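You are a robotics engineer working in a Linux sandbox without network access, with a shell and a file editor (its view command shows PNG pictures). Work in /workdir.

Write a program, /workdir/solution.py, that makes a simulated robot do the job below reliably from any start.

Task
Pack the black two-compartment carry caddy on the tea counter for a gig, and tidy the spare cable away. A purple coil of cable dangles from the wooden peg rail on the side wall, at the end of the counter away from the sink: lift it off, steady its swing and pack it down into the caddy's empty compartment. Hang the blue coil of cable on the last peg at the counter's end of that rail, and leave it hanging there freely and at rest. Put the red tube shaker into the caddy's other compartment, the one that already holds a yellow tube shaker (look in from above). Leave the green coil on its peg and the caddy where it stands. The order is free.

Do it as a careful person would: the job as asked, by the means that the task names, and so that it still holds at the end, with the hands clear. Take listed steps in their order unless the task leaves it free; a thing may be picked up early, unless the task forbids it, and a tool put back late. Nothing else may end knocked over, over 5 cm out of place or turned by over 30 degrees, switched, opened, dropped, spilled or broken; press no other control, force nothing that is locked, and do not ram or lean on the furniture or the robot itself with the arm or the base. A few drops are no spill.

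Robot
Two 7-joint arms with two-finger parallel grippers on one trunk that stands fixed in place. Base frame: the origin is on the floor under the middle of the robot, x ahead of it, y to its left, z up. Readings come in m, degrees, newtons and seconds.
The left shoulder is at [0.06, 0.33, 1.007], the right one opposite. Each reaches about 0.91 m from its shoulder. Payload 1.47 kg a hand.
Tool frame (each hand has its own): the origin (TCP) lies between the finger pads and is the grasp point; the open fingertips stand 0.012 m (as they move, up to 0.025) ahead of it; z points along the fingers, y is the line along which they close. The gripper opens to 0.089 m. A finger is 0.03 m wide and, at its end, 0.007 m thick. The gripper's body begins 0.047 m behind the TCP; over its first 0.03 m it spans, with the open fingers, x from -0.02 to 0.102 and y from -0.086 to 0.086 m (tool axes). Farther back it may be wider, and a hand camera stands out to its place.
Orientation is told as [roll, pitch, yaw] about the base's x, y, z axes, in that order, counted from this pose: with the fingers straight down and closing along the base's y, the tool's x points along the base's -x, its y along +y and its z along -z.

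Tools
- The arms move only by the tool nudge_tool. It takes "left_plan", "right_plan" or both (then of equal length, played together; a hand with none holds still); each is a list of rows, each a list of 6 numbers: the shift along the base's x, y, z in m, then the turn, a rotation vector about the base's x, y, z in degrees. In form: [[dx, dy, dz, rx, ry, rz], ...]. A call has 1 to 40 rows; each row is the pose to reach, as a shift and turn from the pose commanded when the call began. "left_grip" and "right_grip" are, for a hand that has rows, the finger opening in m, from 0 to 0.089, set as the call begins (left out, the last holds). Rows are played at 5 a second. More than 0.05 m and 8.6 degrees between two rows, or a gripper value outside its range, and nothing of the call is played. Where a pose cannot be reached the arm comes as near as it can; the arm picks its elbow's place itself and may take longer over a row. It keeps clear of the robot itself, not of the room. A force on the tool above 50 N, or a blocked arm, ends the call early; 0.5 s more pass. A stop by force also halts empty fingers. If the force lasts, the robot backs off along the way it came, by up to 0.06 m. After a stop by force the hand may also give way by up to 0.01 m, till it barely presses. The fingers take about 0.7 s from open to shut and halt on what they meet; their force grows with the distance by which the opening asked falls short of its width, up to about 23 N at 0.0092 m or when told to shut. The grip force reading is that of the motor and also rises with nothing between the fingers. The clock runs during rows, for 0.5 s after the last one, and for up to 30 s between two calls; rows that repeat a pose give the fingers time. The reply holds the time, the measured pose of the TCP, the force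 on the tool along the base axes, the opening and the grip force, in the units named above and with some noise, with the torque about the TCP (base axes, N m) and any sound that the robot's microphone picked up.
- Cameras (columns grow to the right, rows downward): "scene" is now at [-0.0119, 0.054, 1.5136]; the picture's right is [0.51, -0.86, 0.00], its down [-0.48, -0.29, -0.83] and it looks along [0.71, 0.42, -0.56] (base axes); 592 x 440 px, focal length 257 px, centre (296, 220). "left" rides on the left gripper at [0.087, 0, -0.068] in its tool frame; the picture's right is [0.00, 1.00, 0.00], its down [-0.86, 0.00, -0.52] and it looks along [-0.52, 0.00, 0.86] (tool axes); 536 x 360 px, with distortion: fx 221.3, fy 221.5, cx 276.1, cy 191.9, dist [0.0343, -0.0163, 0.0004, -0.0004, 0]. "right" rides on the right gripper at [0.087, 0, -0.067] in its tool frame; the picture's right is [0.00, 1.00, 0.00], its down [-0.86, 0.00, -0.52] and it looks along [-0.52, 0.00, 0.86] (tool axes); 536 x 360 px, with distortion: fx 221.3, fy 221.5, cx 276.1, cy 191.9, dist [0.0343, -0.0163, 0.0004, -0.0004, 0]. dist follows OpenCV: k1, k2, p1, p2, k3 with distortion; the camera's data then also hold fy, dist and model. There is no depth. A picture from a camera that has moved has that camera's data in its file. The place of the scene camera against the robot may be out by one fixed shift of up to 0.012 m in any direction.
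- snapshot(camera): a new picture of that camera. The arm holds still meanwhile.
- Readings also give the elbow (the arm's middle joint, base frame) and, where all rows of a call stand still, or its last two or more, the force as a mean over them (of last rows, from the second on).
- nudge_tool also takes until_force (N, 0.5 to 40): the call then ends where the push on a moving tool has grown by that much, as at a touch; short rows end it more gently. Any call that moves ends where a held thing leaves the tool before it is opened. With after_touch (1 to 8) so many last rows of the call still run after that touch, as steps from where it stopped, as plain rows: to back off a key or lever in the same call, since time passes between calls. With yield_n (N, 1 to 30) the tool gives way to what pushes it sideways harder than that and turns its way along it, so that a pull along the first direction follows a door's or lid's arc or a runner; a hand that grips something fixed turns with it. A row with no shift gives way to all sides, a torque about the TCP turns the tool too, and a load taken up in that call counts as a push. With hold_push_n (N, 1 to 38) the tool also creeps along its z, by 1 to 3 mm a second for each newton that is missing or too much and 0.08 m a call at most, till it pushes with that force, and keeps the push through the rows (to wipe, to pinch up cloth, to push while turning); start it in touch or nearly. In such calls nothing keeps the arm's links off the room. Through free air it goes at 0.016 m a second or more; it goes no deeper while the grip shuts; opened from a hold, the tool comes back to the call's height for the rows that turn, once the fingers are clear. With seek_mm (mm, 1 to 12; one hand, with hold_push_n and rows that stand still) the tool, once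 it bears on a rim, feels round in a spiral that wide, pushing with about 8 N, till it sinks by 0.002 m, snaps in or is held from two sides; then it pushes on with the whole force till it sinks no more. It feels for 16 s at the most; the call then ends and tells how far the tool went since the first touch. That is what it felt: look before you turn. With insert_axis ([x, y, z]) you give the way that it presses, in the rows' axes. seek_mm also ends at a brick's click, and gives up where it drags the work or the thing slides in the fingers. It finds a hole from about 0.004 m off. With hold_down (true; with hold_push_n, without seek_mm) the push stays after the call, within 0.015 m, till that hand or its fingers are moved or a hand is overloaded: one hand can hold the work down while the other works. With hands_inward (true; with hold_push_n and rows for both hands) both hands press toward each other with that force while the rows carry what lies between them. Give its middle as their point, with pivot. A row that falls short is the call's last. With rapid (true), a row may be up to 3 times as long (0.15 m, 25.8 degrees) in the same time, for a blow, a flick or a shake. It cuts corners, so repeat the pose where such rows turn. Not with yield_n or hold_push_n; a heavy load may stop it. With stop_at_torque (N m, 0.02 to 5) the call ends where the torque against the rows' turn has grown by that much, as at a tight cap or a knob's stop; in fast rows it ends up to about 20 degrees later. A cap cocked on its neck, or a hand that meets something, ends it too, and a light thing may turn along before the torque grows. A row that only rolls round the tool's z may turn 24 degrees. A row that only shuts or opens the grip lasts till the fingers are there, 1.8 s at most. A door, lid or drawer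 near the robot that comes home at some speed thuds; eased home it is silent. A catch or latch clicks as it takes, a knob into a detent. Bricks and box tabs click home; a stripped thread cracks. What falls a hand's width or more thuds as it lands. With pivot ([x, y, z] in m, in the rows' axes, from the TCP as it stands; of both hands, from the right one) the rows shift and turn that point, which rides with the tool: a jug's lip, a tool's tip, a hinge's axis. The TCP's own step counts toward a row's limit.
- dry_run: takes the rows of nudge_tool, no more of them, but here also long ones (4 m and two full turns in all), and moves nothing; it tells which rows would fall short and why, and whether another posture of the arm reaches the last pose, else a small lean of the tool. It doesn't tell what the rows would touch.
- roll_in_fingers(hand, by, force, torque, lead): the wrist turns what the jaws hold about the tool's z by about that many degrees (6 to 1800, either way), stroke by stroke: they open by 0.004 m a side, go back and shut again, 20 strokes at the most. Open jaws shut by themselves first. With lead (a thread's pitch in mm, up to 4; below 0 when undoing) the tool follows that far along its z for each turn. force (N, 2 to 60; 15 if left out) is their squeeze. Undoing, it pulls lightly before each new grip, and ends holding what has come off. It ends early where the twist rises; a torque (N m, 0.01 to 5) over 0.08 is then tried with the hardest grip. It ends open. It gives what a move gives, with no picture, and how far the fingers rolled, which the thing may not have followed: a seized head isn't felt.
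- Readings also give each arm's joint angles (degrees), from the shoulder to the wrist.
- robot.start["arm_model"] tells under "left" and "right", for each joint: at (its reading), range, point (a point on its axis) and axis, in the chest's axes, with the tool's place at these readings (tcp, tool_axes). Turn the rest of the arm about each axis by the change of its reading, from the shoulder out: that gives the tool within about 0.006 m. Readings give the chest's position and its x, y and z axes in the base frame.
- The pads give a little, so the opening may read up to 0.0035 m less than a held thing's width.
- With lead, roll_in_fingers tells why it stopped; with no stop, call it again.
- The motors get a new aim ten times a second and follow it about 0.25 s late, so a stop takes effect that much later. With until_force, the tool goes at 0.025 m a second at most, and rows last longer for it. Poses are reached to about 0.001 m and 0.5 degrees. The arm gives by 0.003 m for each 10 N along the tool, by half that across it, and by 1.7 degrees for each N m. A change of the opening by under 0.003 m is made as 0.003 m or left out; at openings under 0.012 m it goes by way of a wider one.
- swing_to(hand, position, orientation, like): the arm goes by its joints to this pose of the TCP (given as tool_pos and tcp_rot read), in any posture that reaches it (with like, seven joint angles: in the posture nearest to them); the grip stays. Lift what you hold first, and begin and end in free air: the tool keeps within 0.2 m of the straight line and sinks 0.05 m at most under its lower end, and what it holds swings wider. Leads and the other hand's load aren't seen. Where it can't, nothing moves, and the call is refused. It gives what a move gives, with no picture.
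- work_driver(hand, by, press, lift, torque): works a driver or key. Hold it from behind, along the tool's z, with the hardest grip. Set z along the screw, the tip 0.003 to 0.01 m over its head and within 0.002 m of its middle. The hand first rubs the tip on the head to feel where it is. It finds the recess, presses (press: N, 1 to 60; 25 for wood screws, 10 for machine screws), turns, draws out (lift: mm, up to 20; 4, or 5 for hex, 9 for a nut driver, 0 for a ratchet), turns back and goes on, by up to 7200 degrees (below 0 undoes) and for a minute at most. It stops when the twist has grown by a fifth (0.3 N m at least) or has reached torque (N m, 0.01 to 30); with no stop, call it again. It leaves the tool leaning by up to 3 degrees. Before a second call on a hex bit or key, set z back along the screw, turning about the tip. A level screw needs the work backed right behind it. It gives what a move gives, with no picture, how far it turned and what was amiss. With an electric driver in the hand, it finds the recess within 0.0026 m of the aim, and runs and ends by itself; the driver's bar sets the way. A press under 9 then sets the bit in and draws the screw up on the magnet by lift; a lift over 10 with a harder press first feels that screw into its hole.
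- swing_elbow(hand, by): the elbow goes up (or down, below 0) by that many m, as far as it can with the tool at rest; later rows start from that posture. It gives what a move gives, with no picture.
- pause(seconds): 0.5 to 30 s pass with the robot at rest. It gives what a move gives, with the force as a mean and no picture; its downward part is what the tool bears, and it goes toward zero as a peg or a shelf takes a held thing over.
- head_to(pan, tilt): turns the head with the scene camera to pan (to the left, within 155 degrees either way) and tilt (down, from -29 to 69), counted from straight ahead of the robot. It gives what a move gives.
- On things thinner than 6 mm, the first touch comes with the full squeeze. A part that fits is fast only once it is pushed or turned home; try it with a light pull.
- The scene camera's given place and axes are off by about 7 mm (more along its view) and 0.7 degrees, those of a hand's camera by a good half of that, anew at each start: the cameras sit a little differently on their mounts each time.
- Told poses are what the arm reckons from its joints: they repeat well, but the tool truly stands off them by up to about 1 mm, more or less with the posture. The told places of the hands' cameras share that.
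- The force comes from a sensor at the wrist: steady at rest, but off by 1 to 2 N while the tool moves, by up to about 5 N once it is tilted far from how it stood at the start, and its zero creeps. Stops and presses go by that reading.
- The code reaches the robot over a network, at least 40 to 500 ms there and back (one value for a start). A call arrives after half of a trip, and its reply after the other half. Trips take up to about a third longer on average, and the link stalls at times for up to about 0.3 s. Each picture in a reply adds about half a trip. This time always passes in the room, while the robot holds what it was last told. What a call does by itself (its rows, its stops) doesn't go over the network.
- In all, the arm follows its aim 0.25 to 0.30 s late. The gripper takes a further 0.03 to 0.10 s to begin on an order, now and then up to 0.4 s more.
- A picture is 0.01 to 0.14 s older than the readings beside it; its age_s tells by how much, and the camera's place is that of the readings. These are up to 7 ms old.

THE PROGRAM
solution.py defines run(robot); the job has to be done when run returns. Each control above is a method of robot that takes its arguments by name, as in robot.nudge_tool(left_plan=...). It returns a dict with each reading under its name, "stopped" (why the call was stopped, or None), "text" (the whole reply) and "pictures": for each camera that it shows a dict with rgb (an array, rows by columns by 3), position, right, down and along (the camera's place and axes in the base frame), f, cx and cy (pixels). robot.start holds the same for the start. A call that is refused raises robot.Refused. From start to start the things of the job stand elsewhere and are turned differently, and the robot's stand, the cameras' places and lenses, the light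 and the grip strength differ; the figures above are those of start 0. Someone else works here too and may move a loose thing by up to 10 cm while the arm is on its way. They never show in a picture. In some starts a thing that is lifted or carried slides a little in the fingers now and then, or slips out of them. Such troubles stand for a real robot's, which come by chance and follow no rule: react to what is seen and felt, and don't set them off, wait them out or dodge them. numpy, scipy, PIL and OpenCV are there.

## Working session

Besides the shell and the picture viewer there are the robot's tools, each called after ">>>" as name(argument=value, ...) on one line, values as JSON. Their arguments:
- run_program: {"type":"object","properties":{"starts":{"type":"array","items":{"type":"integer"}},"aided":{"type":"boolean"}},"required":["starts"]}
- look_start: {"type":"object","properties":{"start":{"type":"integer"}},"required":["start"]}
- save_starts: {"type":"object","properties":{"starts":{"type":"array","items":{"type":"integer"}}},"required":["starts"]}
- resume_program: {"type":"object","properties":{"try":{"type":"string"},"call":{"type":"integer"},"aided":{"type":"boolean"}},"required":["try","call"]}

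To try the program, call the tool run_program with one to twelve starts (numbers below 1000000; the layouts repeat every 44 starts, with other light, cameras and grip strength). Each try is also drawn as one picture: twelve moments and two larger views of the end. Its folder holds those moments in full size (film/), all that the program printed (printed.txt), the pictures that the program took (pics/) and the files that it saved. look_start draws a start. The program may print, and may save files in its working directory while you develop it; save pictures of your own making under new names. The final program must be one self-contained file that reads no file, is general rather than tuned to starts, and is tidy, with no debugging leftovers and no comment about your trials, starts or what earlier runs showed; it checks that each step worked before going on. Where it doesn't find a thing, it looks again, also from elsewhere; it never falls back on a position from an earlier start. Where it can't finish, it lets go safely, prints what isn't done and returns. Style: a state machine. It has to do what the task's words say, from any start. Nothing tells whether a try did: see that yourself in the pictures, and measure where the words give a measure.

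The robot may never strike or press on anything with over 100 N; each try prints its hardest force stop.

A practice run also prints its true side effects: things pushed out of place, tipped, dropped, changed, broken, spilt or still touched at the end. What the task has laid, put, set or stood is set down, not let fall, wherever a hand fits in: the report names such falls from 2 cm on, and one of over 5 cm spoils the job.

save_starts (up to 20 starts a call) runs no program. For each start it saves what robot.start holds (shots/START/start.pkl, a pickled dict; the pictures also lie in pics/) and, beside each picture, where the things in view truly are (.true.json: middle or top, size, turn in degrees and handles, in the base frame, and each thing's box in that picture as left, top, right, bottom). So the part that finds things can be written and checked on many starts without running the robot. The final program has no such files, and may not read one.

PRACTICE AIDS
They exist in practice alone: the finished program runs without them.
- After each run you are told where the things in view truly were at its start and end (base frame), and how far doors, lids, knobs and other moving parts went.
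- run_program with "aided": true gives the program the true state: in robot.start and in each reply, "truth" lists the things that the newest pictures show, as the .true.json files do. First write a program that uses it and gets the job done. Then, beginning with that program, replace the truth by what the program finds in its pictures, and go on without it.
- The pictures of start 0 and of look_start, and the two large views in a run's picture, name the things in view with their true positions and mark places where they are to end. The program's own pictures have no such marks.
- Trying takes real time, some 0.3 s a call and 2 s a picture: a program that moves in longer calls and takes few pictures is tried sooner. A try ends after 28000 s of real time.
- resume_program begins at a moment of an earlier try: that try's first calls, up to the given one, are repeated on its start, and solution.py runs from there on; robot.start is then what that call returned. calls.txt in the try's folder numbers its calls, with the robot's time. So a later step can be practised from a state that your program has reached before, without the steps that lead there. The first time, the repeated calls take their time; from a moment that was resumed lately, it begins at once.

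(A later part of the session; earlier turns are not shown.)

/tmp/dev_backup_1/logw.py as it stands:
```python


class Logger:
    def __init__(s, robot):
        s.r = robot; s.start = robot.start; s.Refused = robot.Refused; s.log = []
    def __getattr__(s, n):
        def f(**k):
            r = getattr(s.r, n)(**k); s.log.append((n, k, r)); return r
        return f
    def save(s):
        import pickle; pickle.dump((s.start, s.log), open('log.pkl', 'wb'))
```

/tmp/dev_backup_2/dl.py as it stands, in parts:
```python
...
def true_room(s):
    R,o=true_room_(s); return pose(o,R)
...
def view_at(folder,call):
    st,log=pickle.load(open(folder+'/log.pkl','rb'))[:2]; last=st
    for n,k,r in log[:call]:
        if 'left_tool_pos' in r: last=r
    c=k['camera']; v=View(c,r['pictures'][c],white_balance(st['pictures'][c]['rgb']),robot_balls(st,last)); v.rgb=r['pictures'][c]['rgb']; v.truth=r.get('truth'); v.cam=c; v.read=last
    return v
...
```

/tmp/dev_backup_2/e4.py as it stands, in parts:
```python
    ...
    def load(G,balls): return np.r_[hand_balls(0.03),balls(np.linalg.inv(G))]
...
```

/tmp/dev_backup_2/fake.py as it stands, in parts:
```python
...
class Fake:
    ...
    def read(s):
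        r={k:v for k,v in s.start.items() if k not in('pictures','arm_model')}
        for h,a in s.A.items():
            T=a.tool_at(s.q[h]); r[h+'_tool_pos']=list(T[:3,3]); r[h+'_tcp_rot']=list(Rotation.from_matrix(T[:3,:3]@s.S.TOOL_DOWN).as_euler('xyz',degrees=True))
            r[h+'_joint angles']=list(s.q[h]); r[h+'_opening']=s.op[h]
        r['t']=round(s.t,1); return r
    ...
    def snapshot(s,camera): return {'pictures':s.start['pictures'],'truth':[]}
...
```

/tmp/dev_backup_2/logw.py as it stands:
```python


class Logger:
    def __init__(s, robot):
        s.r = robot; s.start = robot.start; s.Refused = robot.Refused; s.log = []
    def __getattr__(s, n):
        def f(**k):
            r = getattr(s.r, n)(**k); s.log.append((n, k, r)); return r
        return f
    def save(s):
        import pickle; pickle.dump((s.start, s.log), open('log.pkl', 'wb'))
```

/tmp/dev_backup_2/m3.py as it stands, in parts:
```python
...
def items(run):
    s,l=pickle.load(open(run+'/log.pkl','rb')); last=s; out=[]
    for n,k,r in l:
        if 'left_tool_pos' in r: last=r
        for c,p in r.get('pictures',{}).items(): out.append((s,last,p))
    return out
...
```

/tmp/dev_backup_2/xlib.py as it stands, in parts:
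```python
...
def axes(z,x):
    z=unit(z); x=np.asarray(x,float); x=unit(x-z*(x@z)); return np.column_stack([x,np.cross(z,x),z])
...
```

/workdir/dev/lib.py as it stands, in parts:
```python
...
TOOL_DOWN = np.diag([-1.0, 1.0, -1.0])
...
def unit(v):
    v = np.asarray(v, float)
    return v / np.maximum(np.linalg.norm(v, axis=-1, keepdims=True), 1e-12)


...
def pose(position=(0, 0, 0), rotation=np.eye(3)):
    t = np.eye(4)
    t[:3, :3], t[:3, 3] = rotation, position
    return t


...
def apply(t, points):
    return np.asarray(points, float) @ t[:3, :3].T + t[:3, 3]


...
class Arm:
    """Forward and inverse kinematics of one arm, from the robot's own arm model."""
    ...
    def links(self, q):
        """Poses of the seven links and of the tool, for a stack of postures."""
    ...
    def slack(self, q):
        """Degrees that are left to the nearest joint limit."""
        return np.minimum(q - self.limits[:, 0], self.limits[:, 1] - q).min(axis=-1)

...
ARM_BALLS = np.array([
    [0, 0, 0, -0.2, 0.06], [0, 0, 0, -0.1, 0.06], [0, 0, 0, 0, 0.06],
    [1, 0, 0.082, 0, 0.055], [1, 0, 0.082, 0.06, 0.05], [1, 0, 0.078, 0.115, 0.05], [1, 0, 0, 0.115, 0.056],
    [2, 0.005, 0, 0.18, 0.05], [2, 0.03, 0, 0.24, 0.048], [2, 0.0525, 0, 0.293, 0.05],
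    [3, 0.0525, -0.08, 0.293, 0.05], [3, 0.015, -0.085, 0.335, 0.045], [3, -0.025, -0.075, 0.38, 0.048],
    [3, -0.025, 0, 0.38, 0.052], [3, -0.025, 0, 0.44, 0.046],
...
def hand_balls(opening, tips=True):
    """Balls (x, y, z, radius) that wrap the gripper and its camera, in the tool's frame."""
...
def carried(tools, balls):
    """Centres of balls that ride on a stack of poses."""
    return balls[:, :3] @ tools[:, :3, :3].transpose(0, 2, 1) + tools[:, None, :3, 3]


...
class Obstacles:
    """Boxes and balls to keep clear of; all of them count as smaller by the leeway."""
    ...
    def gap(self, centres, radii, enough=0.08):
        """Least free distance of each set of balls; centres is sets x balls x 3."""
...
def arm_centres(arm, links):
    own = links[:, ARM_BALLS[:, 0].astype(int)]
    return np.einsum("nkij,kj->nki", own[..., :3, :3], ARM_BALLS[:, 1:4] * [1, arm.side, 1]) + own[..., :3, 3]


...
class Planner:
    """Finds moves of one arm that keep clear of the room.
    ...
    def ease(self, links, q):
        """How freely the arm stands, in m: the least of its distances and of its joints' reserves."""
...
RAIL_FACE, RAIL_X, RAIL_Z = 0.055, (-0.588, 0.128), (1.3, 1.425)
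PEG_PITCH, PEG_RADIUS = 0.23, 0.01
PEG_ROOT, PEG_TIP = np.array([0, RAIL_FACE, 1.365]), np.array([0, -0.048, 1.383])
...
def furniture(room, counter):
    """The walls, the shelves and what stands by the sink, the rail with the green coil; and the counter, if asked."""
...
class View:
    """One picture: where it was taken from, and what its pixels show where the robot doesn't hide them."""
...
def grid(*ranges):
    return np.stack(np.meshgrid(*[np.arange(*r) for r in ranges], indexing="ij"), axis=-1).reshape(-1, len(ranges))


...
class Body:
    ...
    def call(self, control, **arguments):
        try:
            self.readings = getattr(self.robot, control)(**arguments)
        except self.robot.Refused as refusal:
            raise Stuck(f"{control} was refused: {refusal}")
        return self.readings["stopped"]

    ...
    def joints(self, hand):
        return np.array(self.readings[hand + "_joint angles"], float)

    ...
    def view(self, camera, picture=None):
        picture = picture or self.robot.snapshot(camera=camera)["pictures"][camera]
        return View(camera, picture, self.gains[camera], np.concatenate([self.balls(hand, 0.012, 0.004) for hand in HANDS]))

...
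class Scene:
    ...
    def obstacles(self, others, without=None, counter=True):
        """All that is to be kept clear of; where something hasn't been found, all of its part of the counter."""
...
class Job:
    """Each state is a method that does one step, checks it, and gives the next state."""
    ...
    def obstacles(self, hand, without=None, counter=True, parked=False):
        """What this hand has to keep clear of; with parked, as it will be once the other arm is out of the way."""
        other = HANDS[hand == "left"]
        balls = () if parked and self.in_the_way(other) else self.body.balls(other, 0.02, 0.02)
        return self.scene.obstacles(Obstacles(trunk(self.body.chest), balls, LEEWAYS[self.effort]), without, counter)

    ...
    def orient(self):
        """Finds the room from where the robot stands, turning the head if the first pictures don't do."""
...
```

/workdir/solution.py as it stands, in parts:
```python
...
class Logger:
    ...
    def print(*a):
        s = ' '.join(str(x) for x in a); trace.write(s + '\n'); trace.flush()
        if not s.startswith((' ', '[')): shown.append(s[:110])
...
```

View /tmp/m.png

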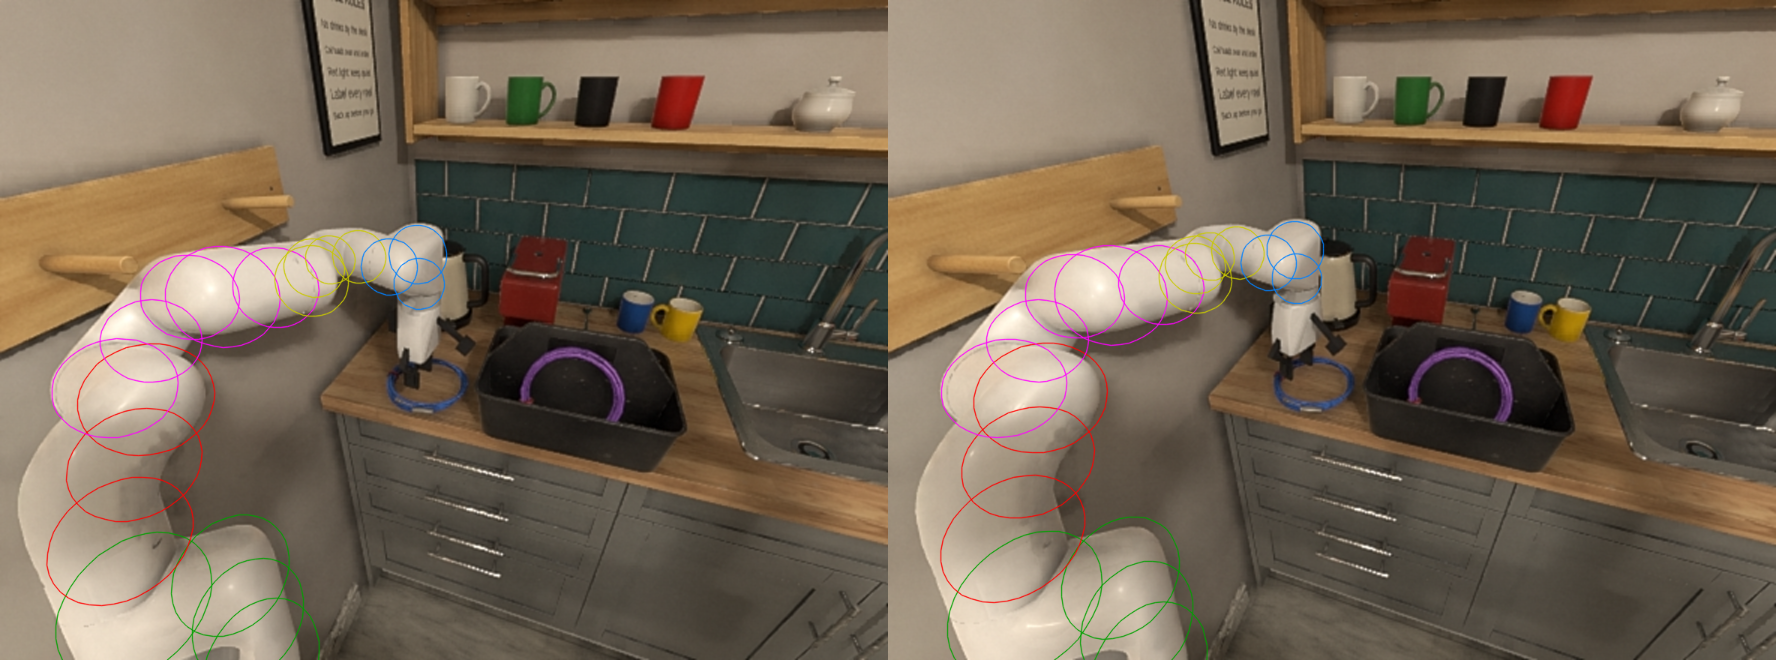

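```bash
cd /workdir/dev && cp -r /workdir/dev /tmp/dev_backup_3 && cat > cal.py <<'E'


def run(robot):
    import pickle
    robot = Logger(robot); job = Job(robot); job.orient(); body = job.body
    rng = np.random.default_rng(5)
    for hand, pan, n in (("right", -75, 90),):
        arm = body.arms[hand]
        body.call("head_to", pan=pan, tilt=60)
        v = body.view("scene")
        obs = job.obstacles(hand); pl = Planner(arm, obs, hand_balls(0.089))
        seen = []
        for it in range(n):
            q0 = body.joints(hand)
            Q = q0 + rng.normal(0, 1, (1500, 7)) * [45, 35, 55, 35, 55, 35, 50]
            Q = Q[(arm.slack(Q) > 10) & (Q[:, 3] > 25) & (Q[:, 3] < 170) & (np.abs(Q[:, [0, 2, 4, 6]]).max(axis=1) < 175)]
            L = arm.links(Q)
            ok = (pl.ease(L, Q) > 0.03) & (obs.gap(carried(L[:, 7], pl.hand), pl.hand[:, 3]) > 0.06)
            C = (arm_centres(arm, L) - v.position) @ v.axes.T
            ok &= ((np.abs(C[:, 7:, 0] / C[:, 7:, 2]) < 1.0) & (np.abs(C[:, 7:, 1] / C[:, 7:, 2]) < 0.72) & (C[:, 7:, 2] > 0.2)).mean(axis=1) > 0.8
            Q, L = Q[ok], L[ok]
            if not len(Q): continue
            # viewing direction in the frames of links 2..5
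            D = np.stack([np.einsum('nji,nj->ni', L[:, k, :3, :3], unit(arm_centres(arm, L)[:, j] - v.position)) for k, j in ((2, 8), (3, 12), (4, 16), (5, 20))], axis=1)
            nov = np.ones(len(Q)) if not seen else (np.arccos(np.clip(np.abs(np.einsum('nki,ski->nsk', D, np.array(seen))).max(axis=1), 0, 1)) * [1.5, 2, 1, 1]).sum(axis=1)
            for i in np.argsort(-nov)[:40]:
                P = q0 + np.linspace(0.1, 1, 12)[:, None] * (Q[i] - q0); LP = arm.links(P)
                if pl.ease(LP, P).min() < 0.005 or obs.gap(carried(LP[:, 7], pl.hand), pl.hand[:, 3]).min() < 0.03: continue
                T = L[i, 7]
                try:
                    body.call("swing_to", hand=hand, position=T[:3, 3].tolist(), orientation=Rotation.from_matrix(T[:3, :3] @ TOOL_DOWN).as_euler("xyz", degrees=True).tolist(), like=Q[i].tolist())
                except Stuck as e:
                    continue
                seen.append(D[i]); robot.snapshot(camera="scene"); break
    print(len(seen)); robot.save()
E
cat lib.py logw.py cal.py > ../solution.py; python lay.py 2>/dev/null | head -50
```

```text
0 [-0.37 -0.5   0.  ] [ 21 -41] [ 30 -55] [ 51 -29] [53 -4] [37 -9] [ 21 -10]
1 [-0.47 -0.51 45.  ] [ 21 -42] [ 30 -55] [ 51 -30] [53 -4] [37 -7] [ 21 -11]
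2 [-0.37 -0.46  0.  ] [ 21 -49] [ 30 -62] [ 51 -37] [ 53 -11] [ 36 -13] [ 21 -18]
3 [-0.47 -0.51 45.  ] [ 21 -51] [ 30 -65] [ 51 -40] [ 53 -14] [ 36 -25] [ 19 -21]
4 [-0.42 -0.46 45.  ] [ 24 -45] [ 33 -58] [ 54 -33] - [43  3] [22 -7]
5 [-0.42 -0.46  0.  ] [ 23 -53] [ 15 -39] [ 55 -32] [57 -7] [ 44 -21] [ 20 -19]
6 [-0.37 -0.46  0.  ] [ 21 -52] [ 30 -65] [ 51 -40] [ 53 -14] [38 -5] [ 21 -21]
7 [-0.42 -0.46 45.  ] [ 21 -53] [ 30 -66] [ 51 -41] [ 53 -15] [ 37 -11] [ 22 -16]
8 [-0.42 -0.46  0.  ] [ 21 -40] [ 30 -53] [ 51 -28] [53 -2] [38 -3] [21 -9]
9 [-0.37 -0.81 45.  ] [ 21 -48] [ 30 -62] [ 51 -36] [ 53 -11] [ 39 -10] [ 22 -11]
10 [-0.47 -0.5   0.  ] [ 21 -47] [ 30 -60] [ 51 -35] - [ 38 -15] [ 21 -16]
11 [-0.37 -0.5   0.  ] [ 21 -53] [ 30 -66] [ 51 -41] - [ 36 -21] [ 21 -22]
12 [-0.42 -0.46  0.  ] [ 21 -47] [ 30 -60] [ 51 -35] [53 -9] [ 41 -45] [25 -8]
13 [-0.42 -0.46 45.  ] [ 25 -45] [ 33 -58] [ 54 -33] - [ 41 -14] [24 -7]
14 [-0.42 -0.46  0.  ] [ 21 -40] [ 30 -53] [ 51 -28] [53 -3] [ 41 -17] [21 -9]
15 [-0.37 -0.46  0.  ] [ 21 -50] [ 30 -63] [ 51 -38] [ 53 -12] [ 35 -18] [19 -9]
16 [-0.42 -0.46 45.  ] [ 21 -43] [ 30 -56] [ 51 -31] [53 -5] [ 37 -12] [ 20 -10]
17 [-0.42 -0.46  0.  ] [ 25 -52] [ 12 -61] [ 51 -29] [53 -4] [ 22 -29] [ 20 -12]
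18 [-0.42 -0.46 45.  ] [ 24 -45] [ 33 -58] [ 54 -33] - [41 -9] [24 -7]
19 [-0.47 -0.51 45.  ] [ 21 -53] [ 30 -67] [ 51 -41] [ 53 -16] [ 38 -17] [ 21 -19]
20 [-0.37 -0.81 45.  ] - [ 33 -58] - - [42  3] [22 -9]
21 [-0.42 -0.5   0.  ] [ 26 -44] [ 35 -58] [ 56 -32] [58 -7] [43 -1] [ 23 -11]
22 [-0.47 -0.46 45.  ] [ 26 -45] [ 34 -58] [ 55 -33] - [45 -4] [21 -7]
23 [-0.47 -0.51 45.  ] [ 25 -45] [ 34 -58] [ 55 -33] [57 -7] [ 40 -17] [ 20 -10]
24 [-0.47 -0.51 45.  ] [ 25 -45] [ 33 -58] [ 54 -33] [56 -7] [ 43 -14] [ 22 -10]
25 [-0.47 -0.46  0.  ] [ 21 -47] [ 30 -61] [ 51 -35] [ 53 -10] [37 -6] [ 21 -16]
26 [-0.42 -0.5   0.  ] [ 21 -48] [ 30 -61] [ 51 -36] [ 53 -10] [ 37 -11] [ 21 -17]
27 [-0.42 -0.46  0.  ] [ 22 -40] [ 28 -55] [ 56 -32] - [ 39 -11] [19 -4]
28 [-0.42 -0.46 45.  ] [ 21 -52] [ 30 -65] [ 51 -40] [ 53 -14] [ 40 -28] [ 19 -20]
29 [-0.47 -0.46 45.  ] [ 21 -52] [ 30 -65] [ 51 -40] [ 53 -15] [ 38 -24] [ 19 -16]
30 [-0.37 -0.5   0.  ] [ 21 -53] [ 30 -66] [ 51 -41] [ 53 -15] [ 36 -20] [ 21 -16]
31 [-0.37 -0.4  90.  ] [ 21 -40] [ 30 -53] [ 51 -28] [53 -2] [39 -6] [22 -4]
32 [-0.37 -0.81 45.  ] [ 21 -50] [ 30 -64] - - [ 37 -11] [ 18 -15]
33 [-0.47 -0.46  0.  ] - - - - [37  0] [20 -8]
34 [-0.42 -0.46  0.  ] - - - - [ 38 -26] [ 21 -22]
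35 [-0.37 -0.5   0.  ] [ 21 -50] [ 30 -64] [ 51 -38] [ 53 -13] [ 19 -27] [26 -8]
36 [-0.47 -0.51 45.  ] [ 21 -48] [ 30 -61] - - [ 37 -17] [21 -6]
37 [-0.47 -0.51 45.  ] [ 21 -41] [ 30 -54] - - [ 38 -15] [22 -4]
38 [-0.47 -0.46  0.  ] - - - - [ 39 -13] [21 -9]
39 [-0.42 -0.5  45.  ] [ 21 -39] [ 30 -53] [ 51 -27] - [38 -9] [21 -8]
40 [-0.47 -0.46  0.  ] [ 25 -44] [ 33 -58] [ 55 -32] [57 -7] [ 42 -19] [21 -5]
42 [-0.42 -0.46  0.  ] - - - - [ 42 -14] [24 -5]
43 [-0.42 -0.46 45.  ] [ 25 -45] [ 33 -58] [ 54 -33] - [41 -4] [21 -3]
```

>>> run_program(starts=[9], aided=true)

```text
start 9: the program ran to its end; ended at 334 s after 189 calls; force stops 0; side effects: none; picture: runs/018_start9/film.png
truly, at the start (base frame, m): coiled cable middle [0.86, 0.337, 1.297], turned -45.0 degrees; caddy top [0.599, -0.143, 0.914], turned 45.0 degrees; coiled cable middle [0.906, 0.073, 0.921], turned -32.0 degrees; right cable peg top [0.831, 0.308, 1.374], turned -45.0 degrees; tube shaker middle [1.034, -0.043, 0.97], turned -40.0 degrees; tube shaker middle [0.605, -0.338, 0.974], turned -45.0 degrees; carry caddy middle [0.641, -0.184, 1.015], turned 45.0 degrees
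truly, at the end (base frame, m): coiled cable middle [0.906, 0.073, 0.921], turned -32.0 degrees; tube shaker middle [1.034, -0.043, 0.97], turned -40.0 degrees
truly, parts that move: right tea counter sink cupboard door turns from 0 (shut) to 94 (open) degrees: 0 at the start, 0 to 0 on the way, 0 at the end
90
```

```bash
cd /workdir/dev && cat > k1.py <<'E'
from dl import *
st,log=pickle.load(open('../runs/018_start9/log.pkl','rb'))[:2]
last=st; P=[]
for n,k,r in log:
    if 'left_tool_pos' in r: last=r
    if n=='snapshot': P.append((r['pictures']['scene'],last))
print(len(P))
A=np.array([p['rgb'] for p,_ in P]); bg=np.median(A,axis=0)
def mask(a):
    d=cv2.GaussianBlur(a.astype(np.float32)-bg.astype(np.float32),(0,0),0.6)
    return d.min(axis=2)>14
M=np.array([mask(a) for a in A])
pickle.dump((st,[(dict((k,v) for k,v in p.items() if k!='rgb'),r['right_joint angles']) for p,r in P],M,A),open('/tmp/sil.pkl','wb'))
ims=[bg.astype(np.uint8)]
for i in (5,20,40,60,80):
    im=A[i].copy(); c,_=cv2.findContours(M[i].astype(np.uint8),cv2.RETR_LIST,cv2.CHAIN_APPROX_NONE); cv2.drawContours(im,c,-1,(255,0,0),1); ims.append(im)
cv2.imwrite('/tmp/m.png',np.vstack([np.hstack(ims[:3]),np.hstack(ims[3:])])[...,::-1])
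E
python k1.py
```

```text
91
```

View /tmp/m.png

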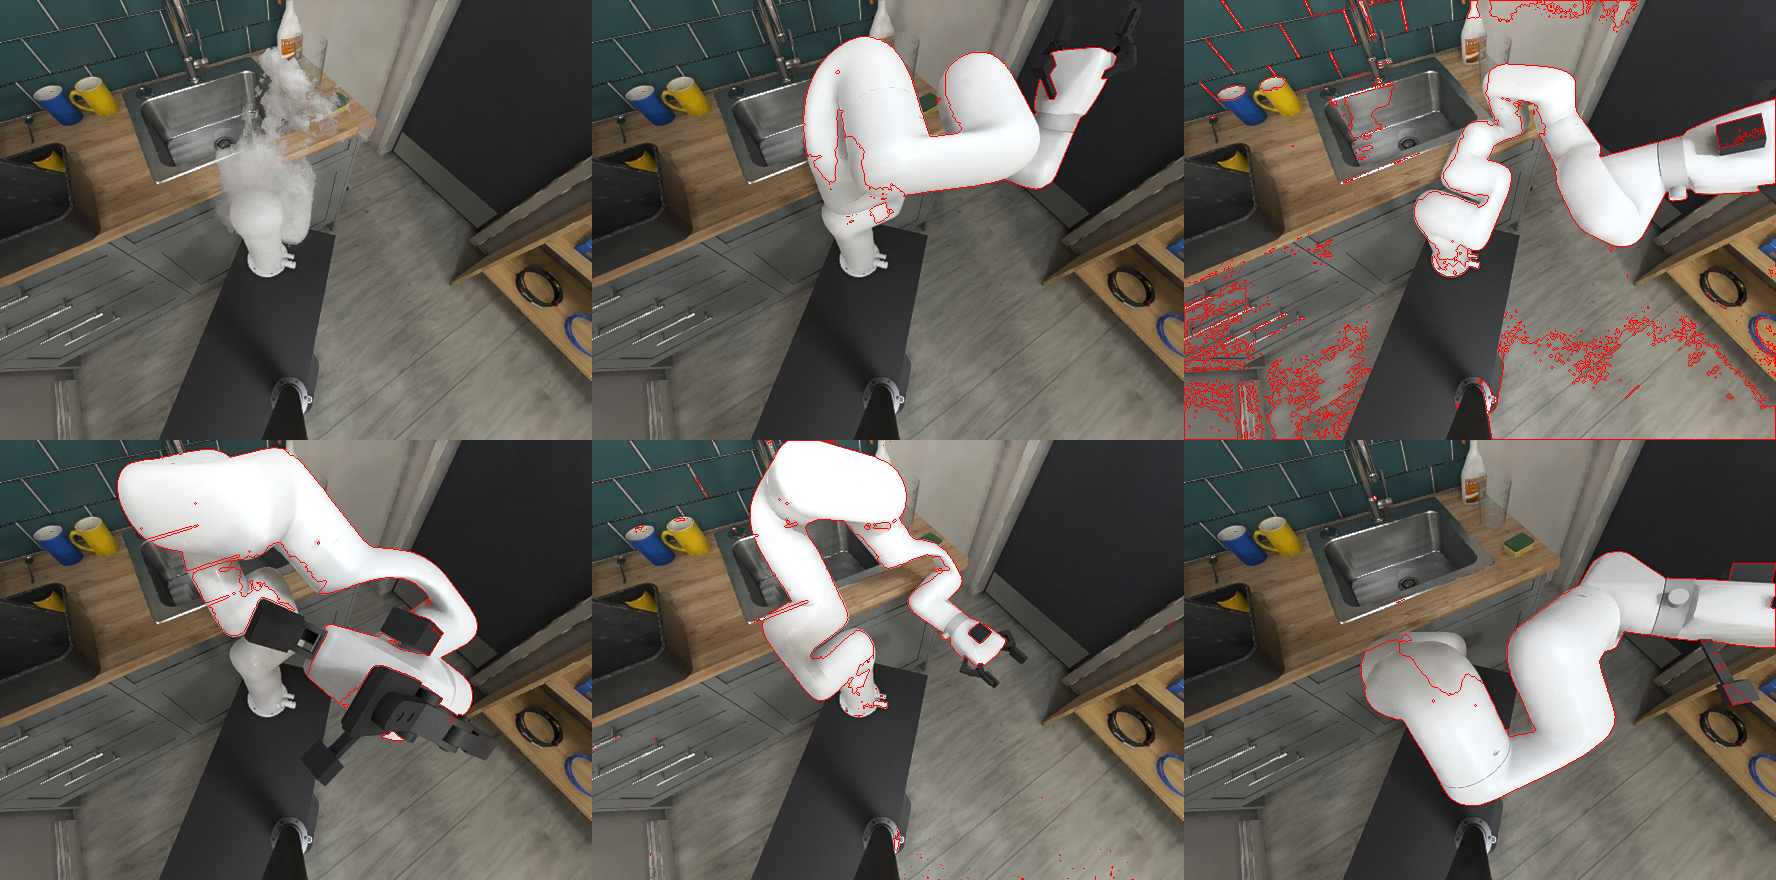

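```bash
cd /workdir/dev && cat > k2.py <<'E'
from dl import *
st,P,M,A=pickle.load(open('/tmp/sil.pkl','rb'))
chest=pose(st['chest position'],np.array(st['chest axes']).T); arm=Arm('right',st['arm_model']['right'],chest)
ref=np.median(A[:,330:430,350:450].mean(axis=(1,2,3)))
G=np.array([ref/np.median(a[330:430,350:450].mean(axis=2))for a in A]); G/=np.median(G)
A=A.astype(np.float32); 
for a,g in zip(A,G): a*=g
gray=A.min(axis=3); bg=np.percentile(gray,22,axis=0)
p=P[0][0]; pos=np.array(p['position']); axes=np.array([p['right'],p['down'],p['along']])
L=arm.links(np.array([q for _,q in P]))
hb=hand_balls(0.089); hb[:,3]+=0.03; hb=hb[hb[:,2]>-0.11]
E_=[]
for i in range(len(A)):
    v=View('scene',dict(p,rgb=np.zeros((440,592,3),np.uint8)+50),np.ones(3,np.float32),np.c_[carried(L[i:i+1,7],hb)[0],hb[:,3]])
    thr=np.minimum(bg+0.4*np.maximum(170-bg,35),bg+45)
    notarm=(gray[i]<thr)&(bg<135)&(v.free>0.9)
    E_.append(cv2.morphologyEx(notarm.astype(np.uint8),cv2.MORPH_OPEN,np.ones((3,3))))
E_=np.array(E_); pickle.dump((p,L,E_),open('/tmp/sil2.pkl','wb'))
ims=[]
for i in (3,5,20,40,60,80):
    im=np.clip(A[i],0,255).astype(np.uint8); c,_=cv2.findContours(E_[i],cv2.RETR_LIST,cv2.CHAIN_APPROX_NONE); cv2.drawContours(im,c,-1,(255,0,0),1); ims.append(im)
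cv2.imwrite('/tmp/m.png',np.vstack([np.hstack(ims[:3]),np.hstack(ims[3:])])[...,::-1])
E
python k2.py
cat > k3.py <<'E'
from dl import *
p,L,E_=pickle.load(open('/tmp/sil2.pkl','rb'))
pos=np.array(p['position']); axes=np.array([p['right'],p['down'],p['along']])
S=np.array([cv2.GaussianBlur(e.astype(np.float32),(0,0),0.8) for e in E_])
def votes(k,pts,c):
    R=Rotation.from_rotvec(c[3:6],degrees=True).as_matrix()@axes; o=pos+c[:3]; tot=np.zeros(len(pts),np.float32); f=p['f']*(1+c[6])
    for i in range(len(L)):
        w=(pts@(R@L[i,k,:3,:3]).T+R@(L[i,k,:3,3]-o)).astype(np.float32); z=np.maximum(w[:,2],0.02)
        u=(f*w[:,0]/z+p['cx']-0.5).astype(np.float32); v=(f*w[:,1]/z+p['cy']-0.5).astype(np.float32)
        tot+=ndimage.map_coordinates(S[i],[v,u],order=1,cval=0)
    return tot
def region(k,step,m=0.05):
    B=ARM_BALLS[ARM_BALLS[:,0]==k]; lo=(B[:,1:4]-B[:,4:]).min(0)-m; hi=(B[:,1:4]+B[:,4:]).max(0)+m
    return grid(*[(a,b,step) for a,b in zip(lo,hi)])
if __name__=='__main__':
    sets={}
    for k in (2,3,4,5):
        pts=region(k,0.011,0.03); v=votes(k,pts,np.zeros(7)); sets[k]=pts[v<10]; print(k,len(pts),(v<1.5).sum(),(v<10).sum())
    def vol(x):
        c=x*[.005,.005,.005,.5,.5,.5,0]
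        return -sum(np.exp(-votes(k,sets[k],c)/1.5).sum() for k in sets)
    r=optimize.minimize(vol,np.zeros(7),method='Powell',options=dict(maxfev=350,xtol=0.05,ftol=1e-3))
    c=r.x*[.005,.005,.005,.5,.5,.5,0]; print(vol(np.zeros(7)),r.fun,c*[1000,1000,1000,1,1,1,1])
    out={}
    for k in (1,2,3,4,5,6):
        pts=region(k,0.004) if k<6 else grid((-0.17,-0.03,0.004),(-0.07,0.07,0.004),(0.66,0.80,0.004)); v=votes(k,pts,c); out[k]=(pts,v)
    pickle.dump((c,out),open('/tmp/hull.pkl','wb'))
E
time python k3.py
```

```text
2 7125 300 1720
3 13552 507 2062
4 7560 382 1237
5 5985 623 1533
-1698.3435 -2101.8909 [ -8.23   -3.891 -12.675  -0.584  -0.247  -0.09    0.   ]
real	1m5.828s
user	1m27.914s
sys	0m1.223s
```

View /tmp/m.png

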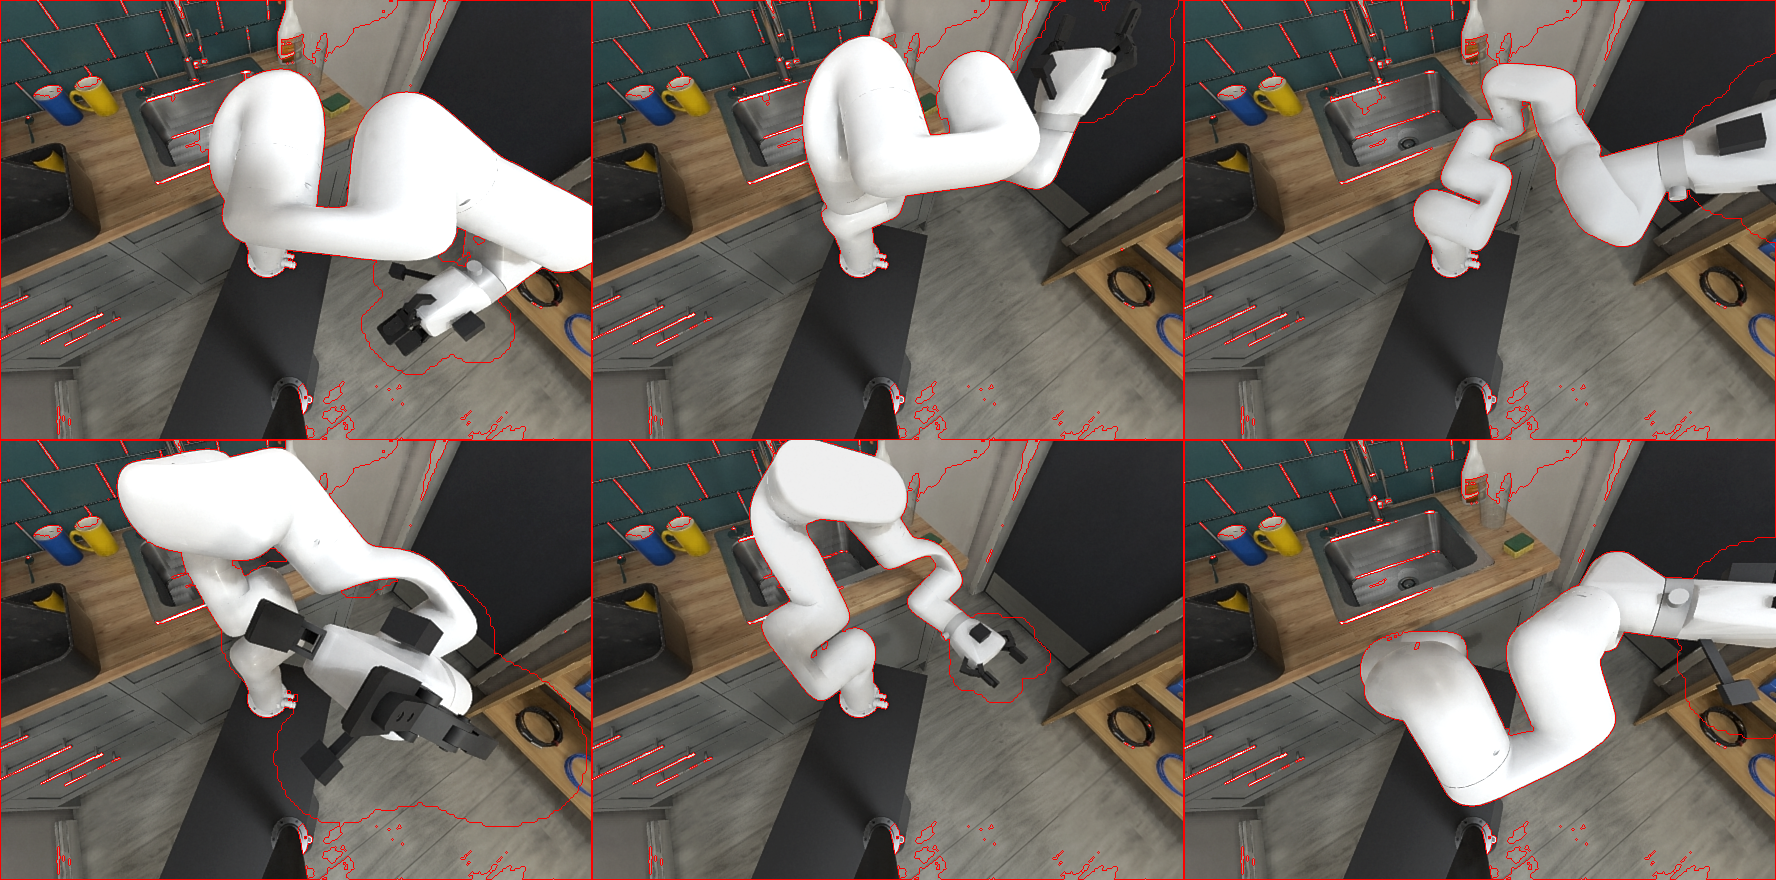

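```bash
cd /workdir/dev && cat > k4.py <<'E'
from dl import *
import importlib,sys
c,out=pickle.load(open('/tmp/hull.pkl','rb'))
def solid(k,thr=2.5):
    pts,v=out[k]; shape=[len(np.unique(np.round(pts[:,i],4))) for i in range(3)]
    m=ndimage.binary_opening((v<thr).reshape(shape),np.ones((2,2,2))); lab,n=ndimage.label(m); m=lab==1+np.argmax(ndimage.sum(m,lab,range(1,n+1)))
    return pts[m.ravel()]
def draw(B,ks=(1,2,3,4,5),extra=None):
    rows=[]
    for a,b in ((0,2),(1,2),(0,1)):
        row=[]
        for k in ks:
            P=solid(k) if extra is None else extra[k]; im=np.full((340,340,3),255,np.uint8); mid=(P.min(0)+P.max(0))/2; mid=np.round(mid,2)
            f=lambda p:(int(170+1200*(p[a]-mid[a])),int(170-1200*(p[b]-mid[b])))
            for g in np.arange(-0.2,0.9,0.05):
                q=np.full(3,g); x,y=f(q); cv2.line(im,(x,0),(x,340),(225,225,225)); cv2.line(im,(0,y),(340,y),(225,225,225)); cv2.putText(im,'%d'%round(g*100),(x,10),0,0.3,(0,0,0)); cv2.putText(im,'%d'%round(g*100),(0,y),0,0.3,(0,0,0))
            for p in np.unique(P*np.isin(np.arange(3),(a,b)),axis=0): x,y=f(p); cv2.rectangle(im,(x-2,y-2),(x+2,y+2),(170,170,170),-1)
            for ball in B[B[:,0]==k]: cv2.circle(im,f(ball[1:4]),int(1200*ball[4]),(0,0,255),1)
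            cv2.putText(im,'link %d %s%s'%(k,'xyz'[a],'xyz'[b]),(250,330),0,0.45,(255,0,0)); row.append(im)
        rows.append(np.hstack(row))
    cv2.imwrite('/tmp/m.png',np.vstack(rows))
if __name__=='__main__': draw(ARM_BALLS)
E
python k4.py
```

```text
(no output)
```

View /tmp/m.png

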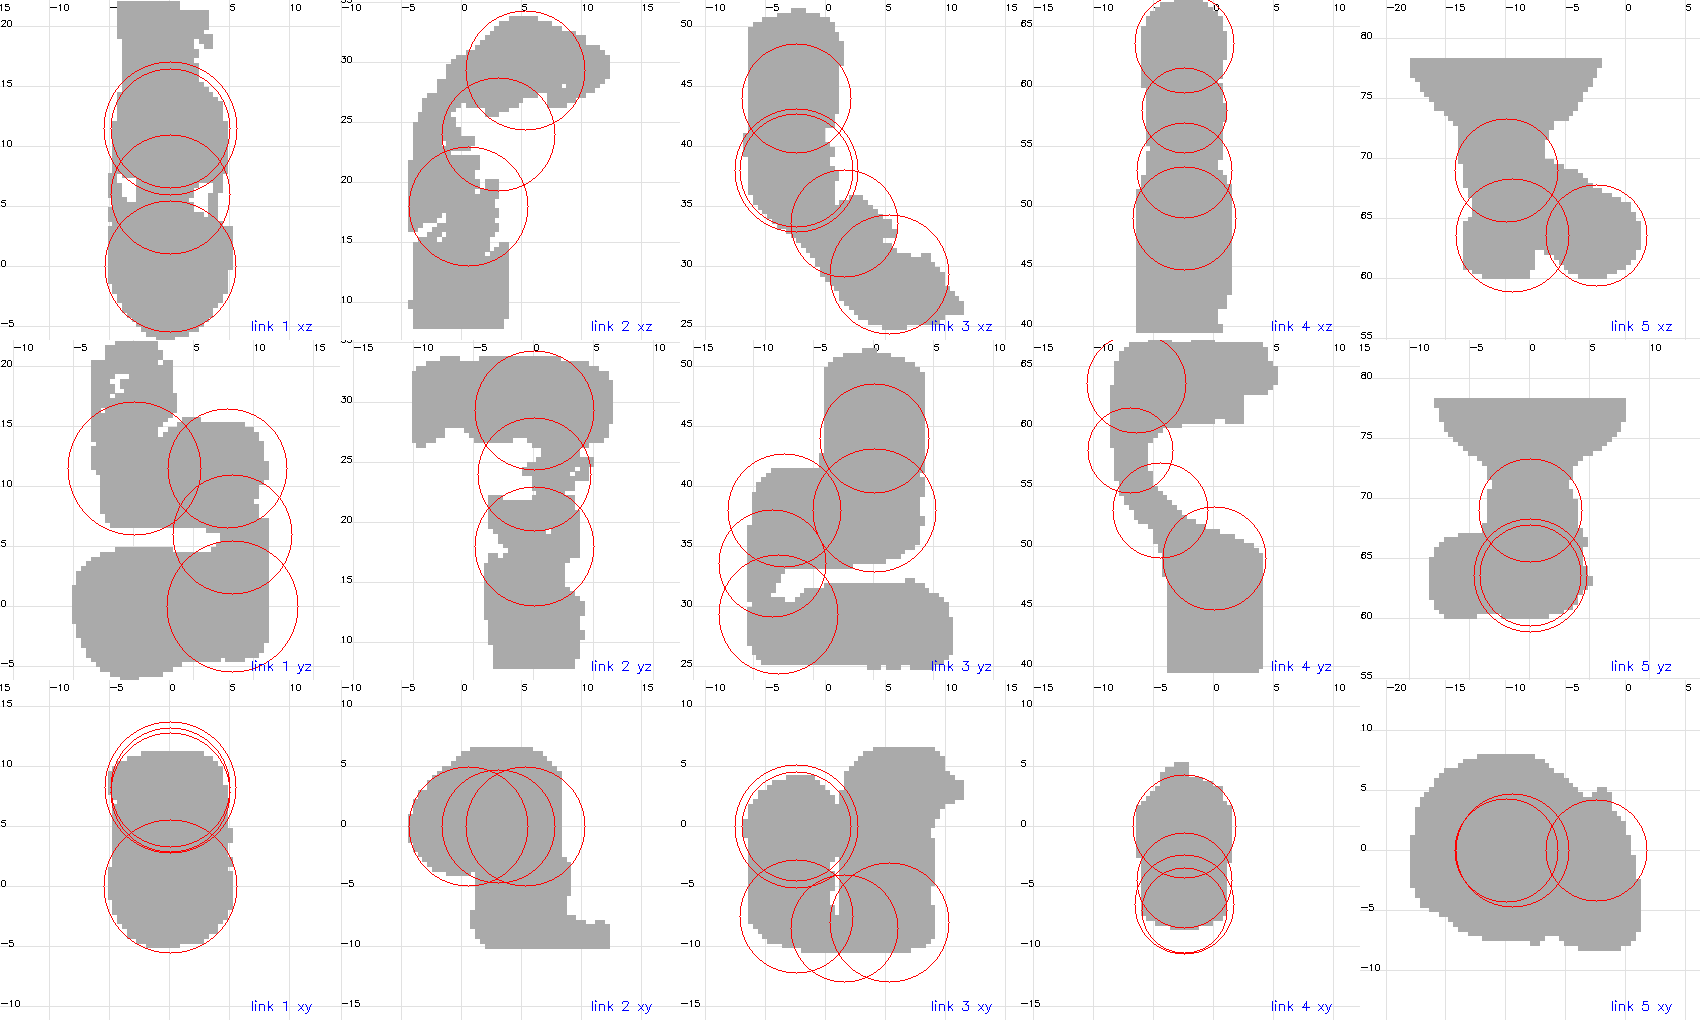

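```bash
cd /workdir/dev && cat > k5.py <<'E'
from k4 import *
folder='../runs/017_start25'
st,log,states=pickle.load(open(folder+'/log.pkl','rb')); R=true_room(25); Ri=np.linalg.inv(R)
chest=pose(st['chest position'],np.array(st['chest axes']).T); a=Arm('left',st['arm_model']['left'],chest)
print(a.side,a.axes,a.points, a.shoulder)
B=furniture(R,True); names='sidewall backwall cab shelf backstuff sink picture rail green peg0 peg1 peg2 counter'.split()
for call in (40,57,62):
    L=a.links(log[call-1][2]['left_joint angles'])[0]
    for k in (2,3,4):
        P=solid(k)*[1,a.side,1]; W=apply(L[k],P); o=[]
        for b,nm in zip(B,names):
            d=Obstacles([b]).gap(W[:,None],np.zeros(1),0.2); i=d.argmin()
            if d[i]<0.06: o.append('%s %.3f %s'%(nm,d[i],np.round(P[i]*[1,a.side,1],3)))
        print(call,k,o)
v=view_at(folder,43); im=cv2.resize(np.ascontiguousarray(v.rgb[...,::-1]),None,fx=2,fy=2,interpolation=cv2.INTER_CUBIC)
def pr(W):
    w=(W-v.position)@v.axes.T; return np.int32(((w/w[:,2:])@v.lens.T)[:,:2]*2)
L=a.links(v.read['left_joint angles'])[0]
for k,col in ((1,(0,160,0)),(2,(0,0,255)),(3,(255,0,255)),(4,(0,200,200))):
    m=np.zeros(im.shape[:2],np.uint8)
    for p in pr(apply(L[k],solid(k)*[1,a.side,1])): cv2.circle(m,tuple(map(int,p)),4,1,-1)
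    cv2.drawContours(im,cv2.findContours(m,cv2.RETR_EXTERNAL,cv2.CHAIN_APPROX_NONE)[0],-1,col,1)
for k in range(2): cv2.polylines(im,[pr(apply(R,np.array([PEG_ROOT,PEG_TIP])-k*PEG_PITCH*X))],False,(255,0,0),1)
cv2.polylines(im,[pr(apply(R,[[-0.3,RAIL_FACE,1.3],[RAIL_X[1],RAIL_FACE,1.3],[RAIL_X[1],RAIL_FACE,1.425],[-0.3,RAIL_FACE,1.425]]))],False,(255,0,0),1)
cv2.imwrite('/tmp/m.png',im)
E
python k5.py
```

```text
-1.0 [[ 0.  0. -1.]
 [-0.  1.  0.]
 [-0. -0. -1.]
 [-0.  1. -0.]
 [ 0. -0. -1.]
 [-0.  1. -0.]
 [-0. -0. -1.]] [[ 0.     0.     0.   ]
 [ 0.     0.     0.   ]
 [ 0.    -0.     0.293]
 [ 0.052 -0.     0.293]
 [-0.025  0.     0.636]
 [-0.025  0.     0.636]
 [-0.101 -0.     0.733]] [0.06  0.33  1.007]
40 2 ['sidewall 0.051 [ 0.025 -0.1    0.312]', 'rail 0.040 [ 0.033 -0.1    0.32 ]', 'green 0.050 [ 0.009 -0.084  0.288]']
40 3 ['sidewall 0.051 [ 0.045 -0.104  0.269]', 'rail 0.039 [ 0.009 -0.1    0.297]', 'green 0.052 [ 0.065 -0.084  0.253]', 'peg1 0.029 [-0.043 -0.02   0.337]']
40 4 ['peg0 0.058 [-0.055 -0.069  0.556]']
57 2 ['sidewall 0.057 [ 0.025 -0.1    0.312]', 'rail 0.041 [ 0.033 -0.1    0.32 ]', 'green 0.042 [ 0.009 -0.084  0.288]']
57 3 ['sidewall 0.056 [ 0.045 -0.104  0.269]', 'rail 0.040 [ 0.017 -0.1    0.285]', 'green 0.044 [ 0.061 -0.088  0.253]', 'peg1 0.019 [-0.047 -0.028  0.341]']
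57 4 ['peg0 0.039 [-0.055 -0.069  0.556]']
62 2 ['sidewall 0.051 [ 0.025 -0.1    0.312]', 'rail 0.040 [ 0.033 -0.096  0.324]', 'green 0.051 [ 0.009 -0.084  0.288]']
62 3 ['sidewall 0.050 [ 0.045 -0.104  0.269]', 'rail 0.036 [-0.007 -0.1    0.317]', 'green 0.053 [ 0.065 -0.084  0.253]', 'peg1 0.031 [-0.043 -0.016  0.337]']
62 4 ['peg0 0.051 [-0.055 -0.057  0.54 ]']
```

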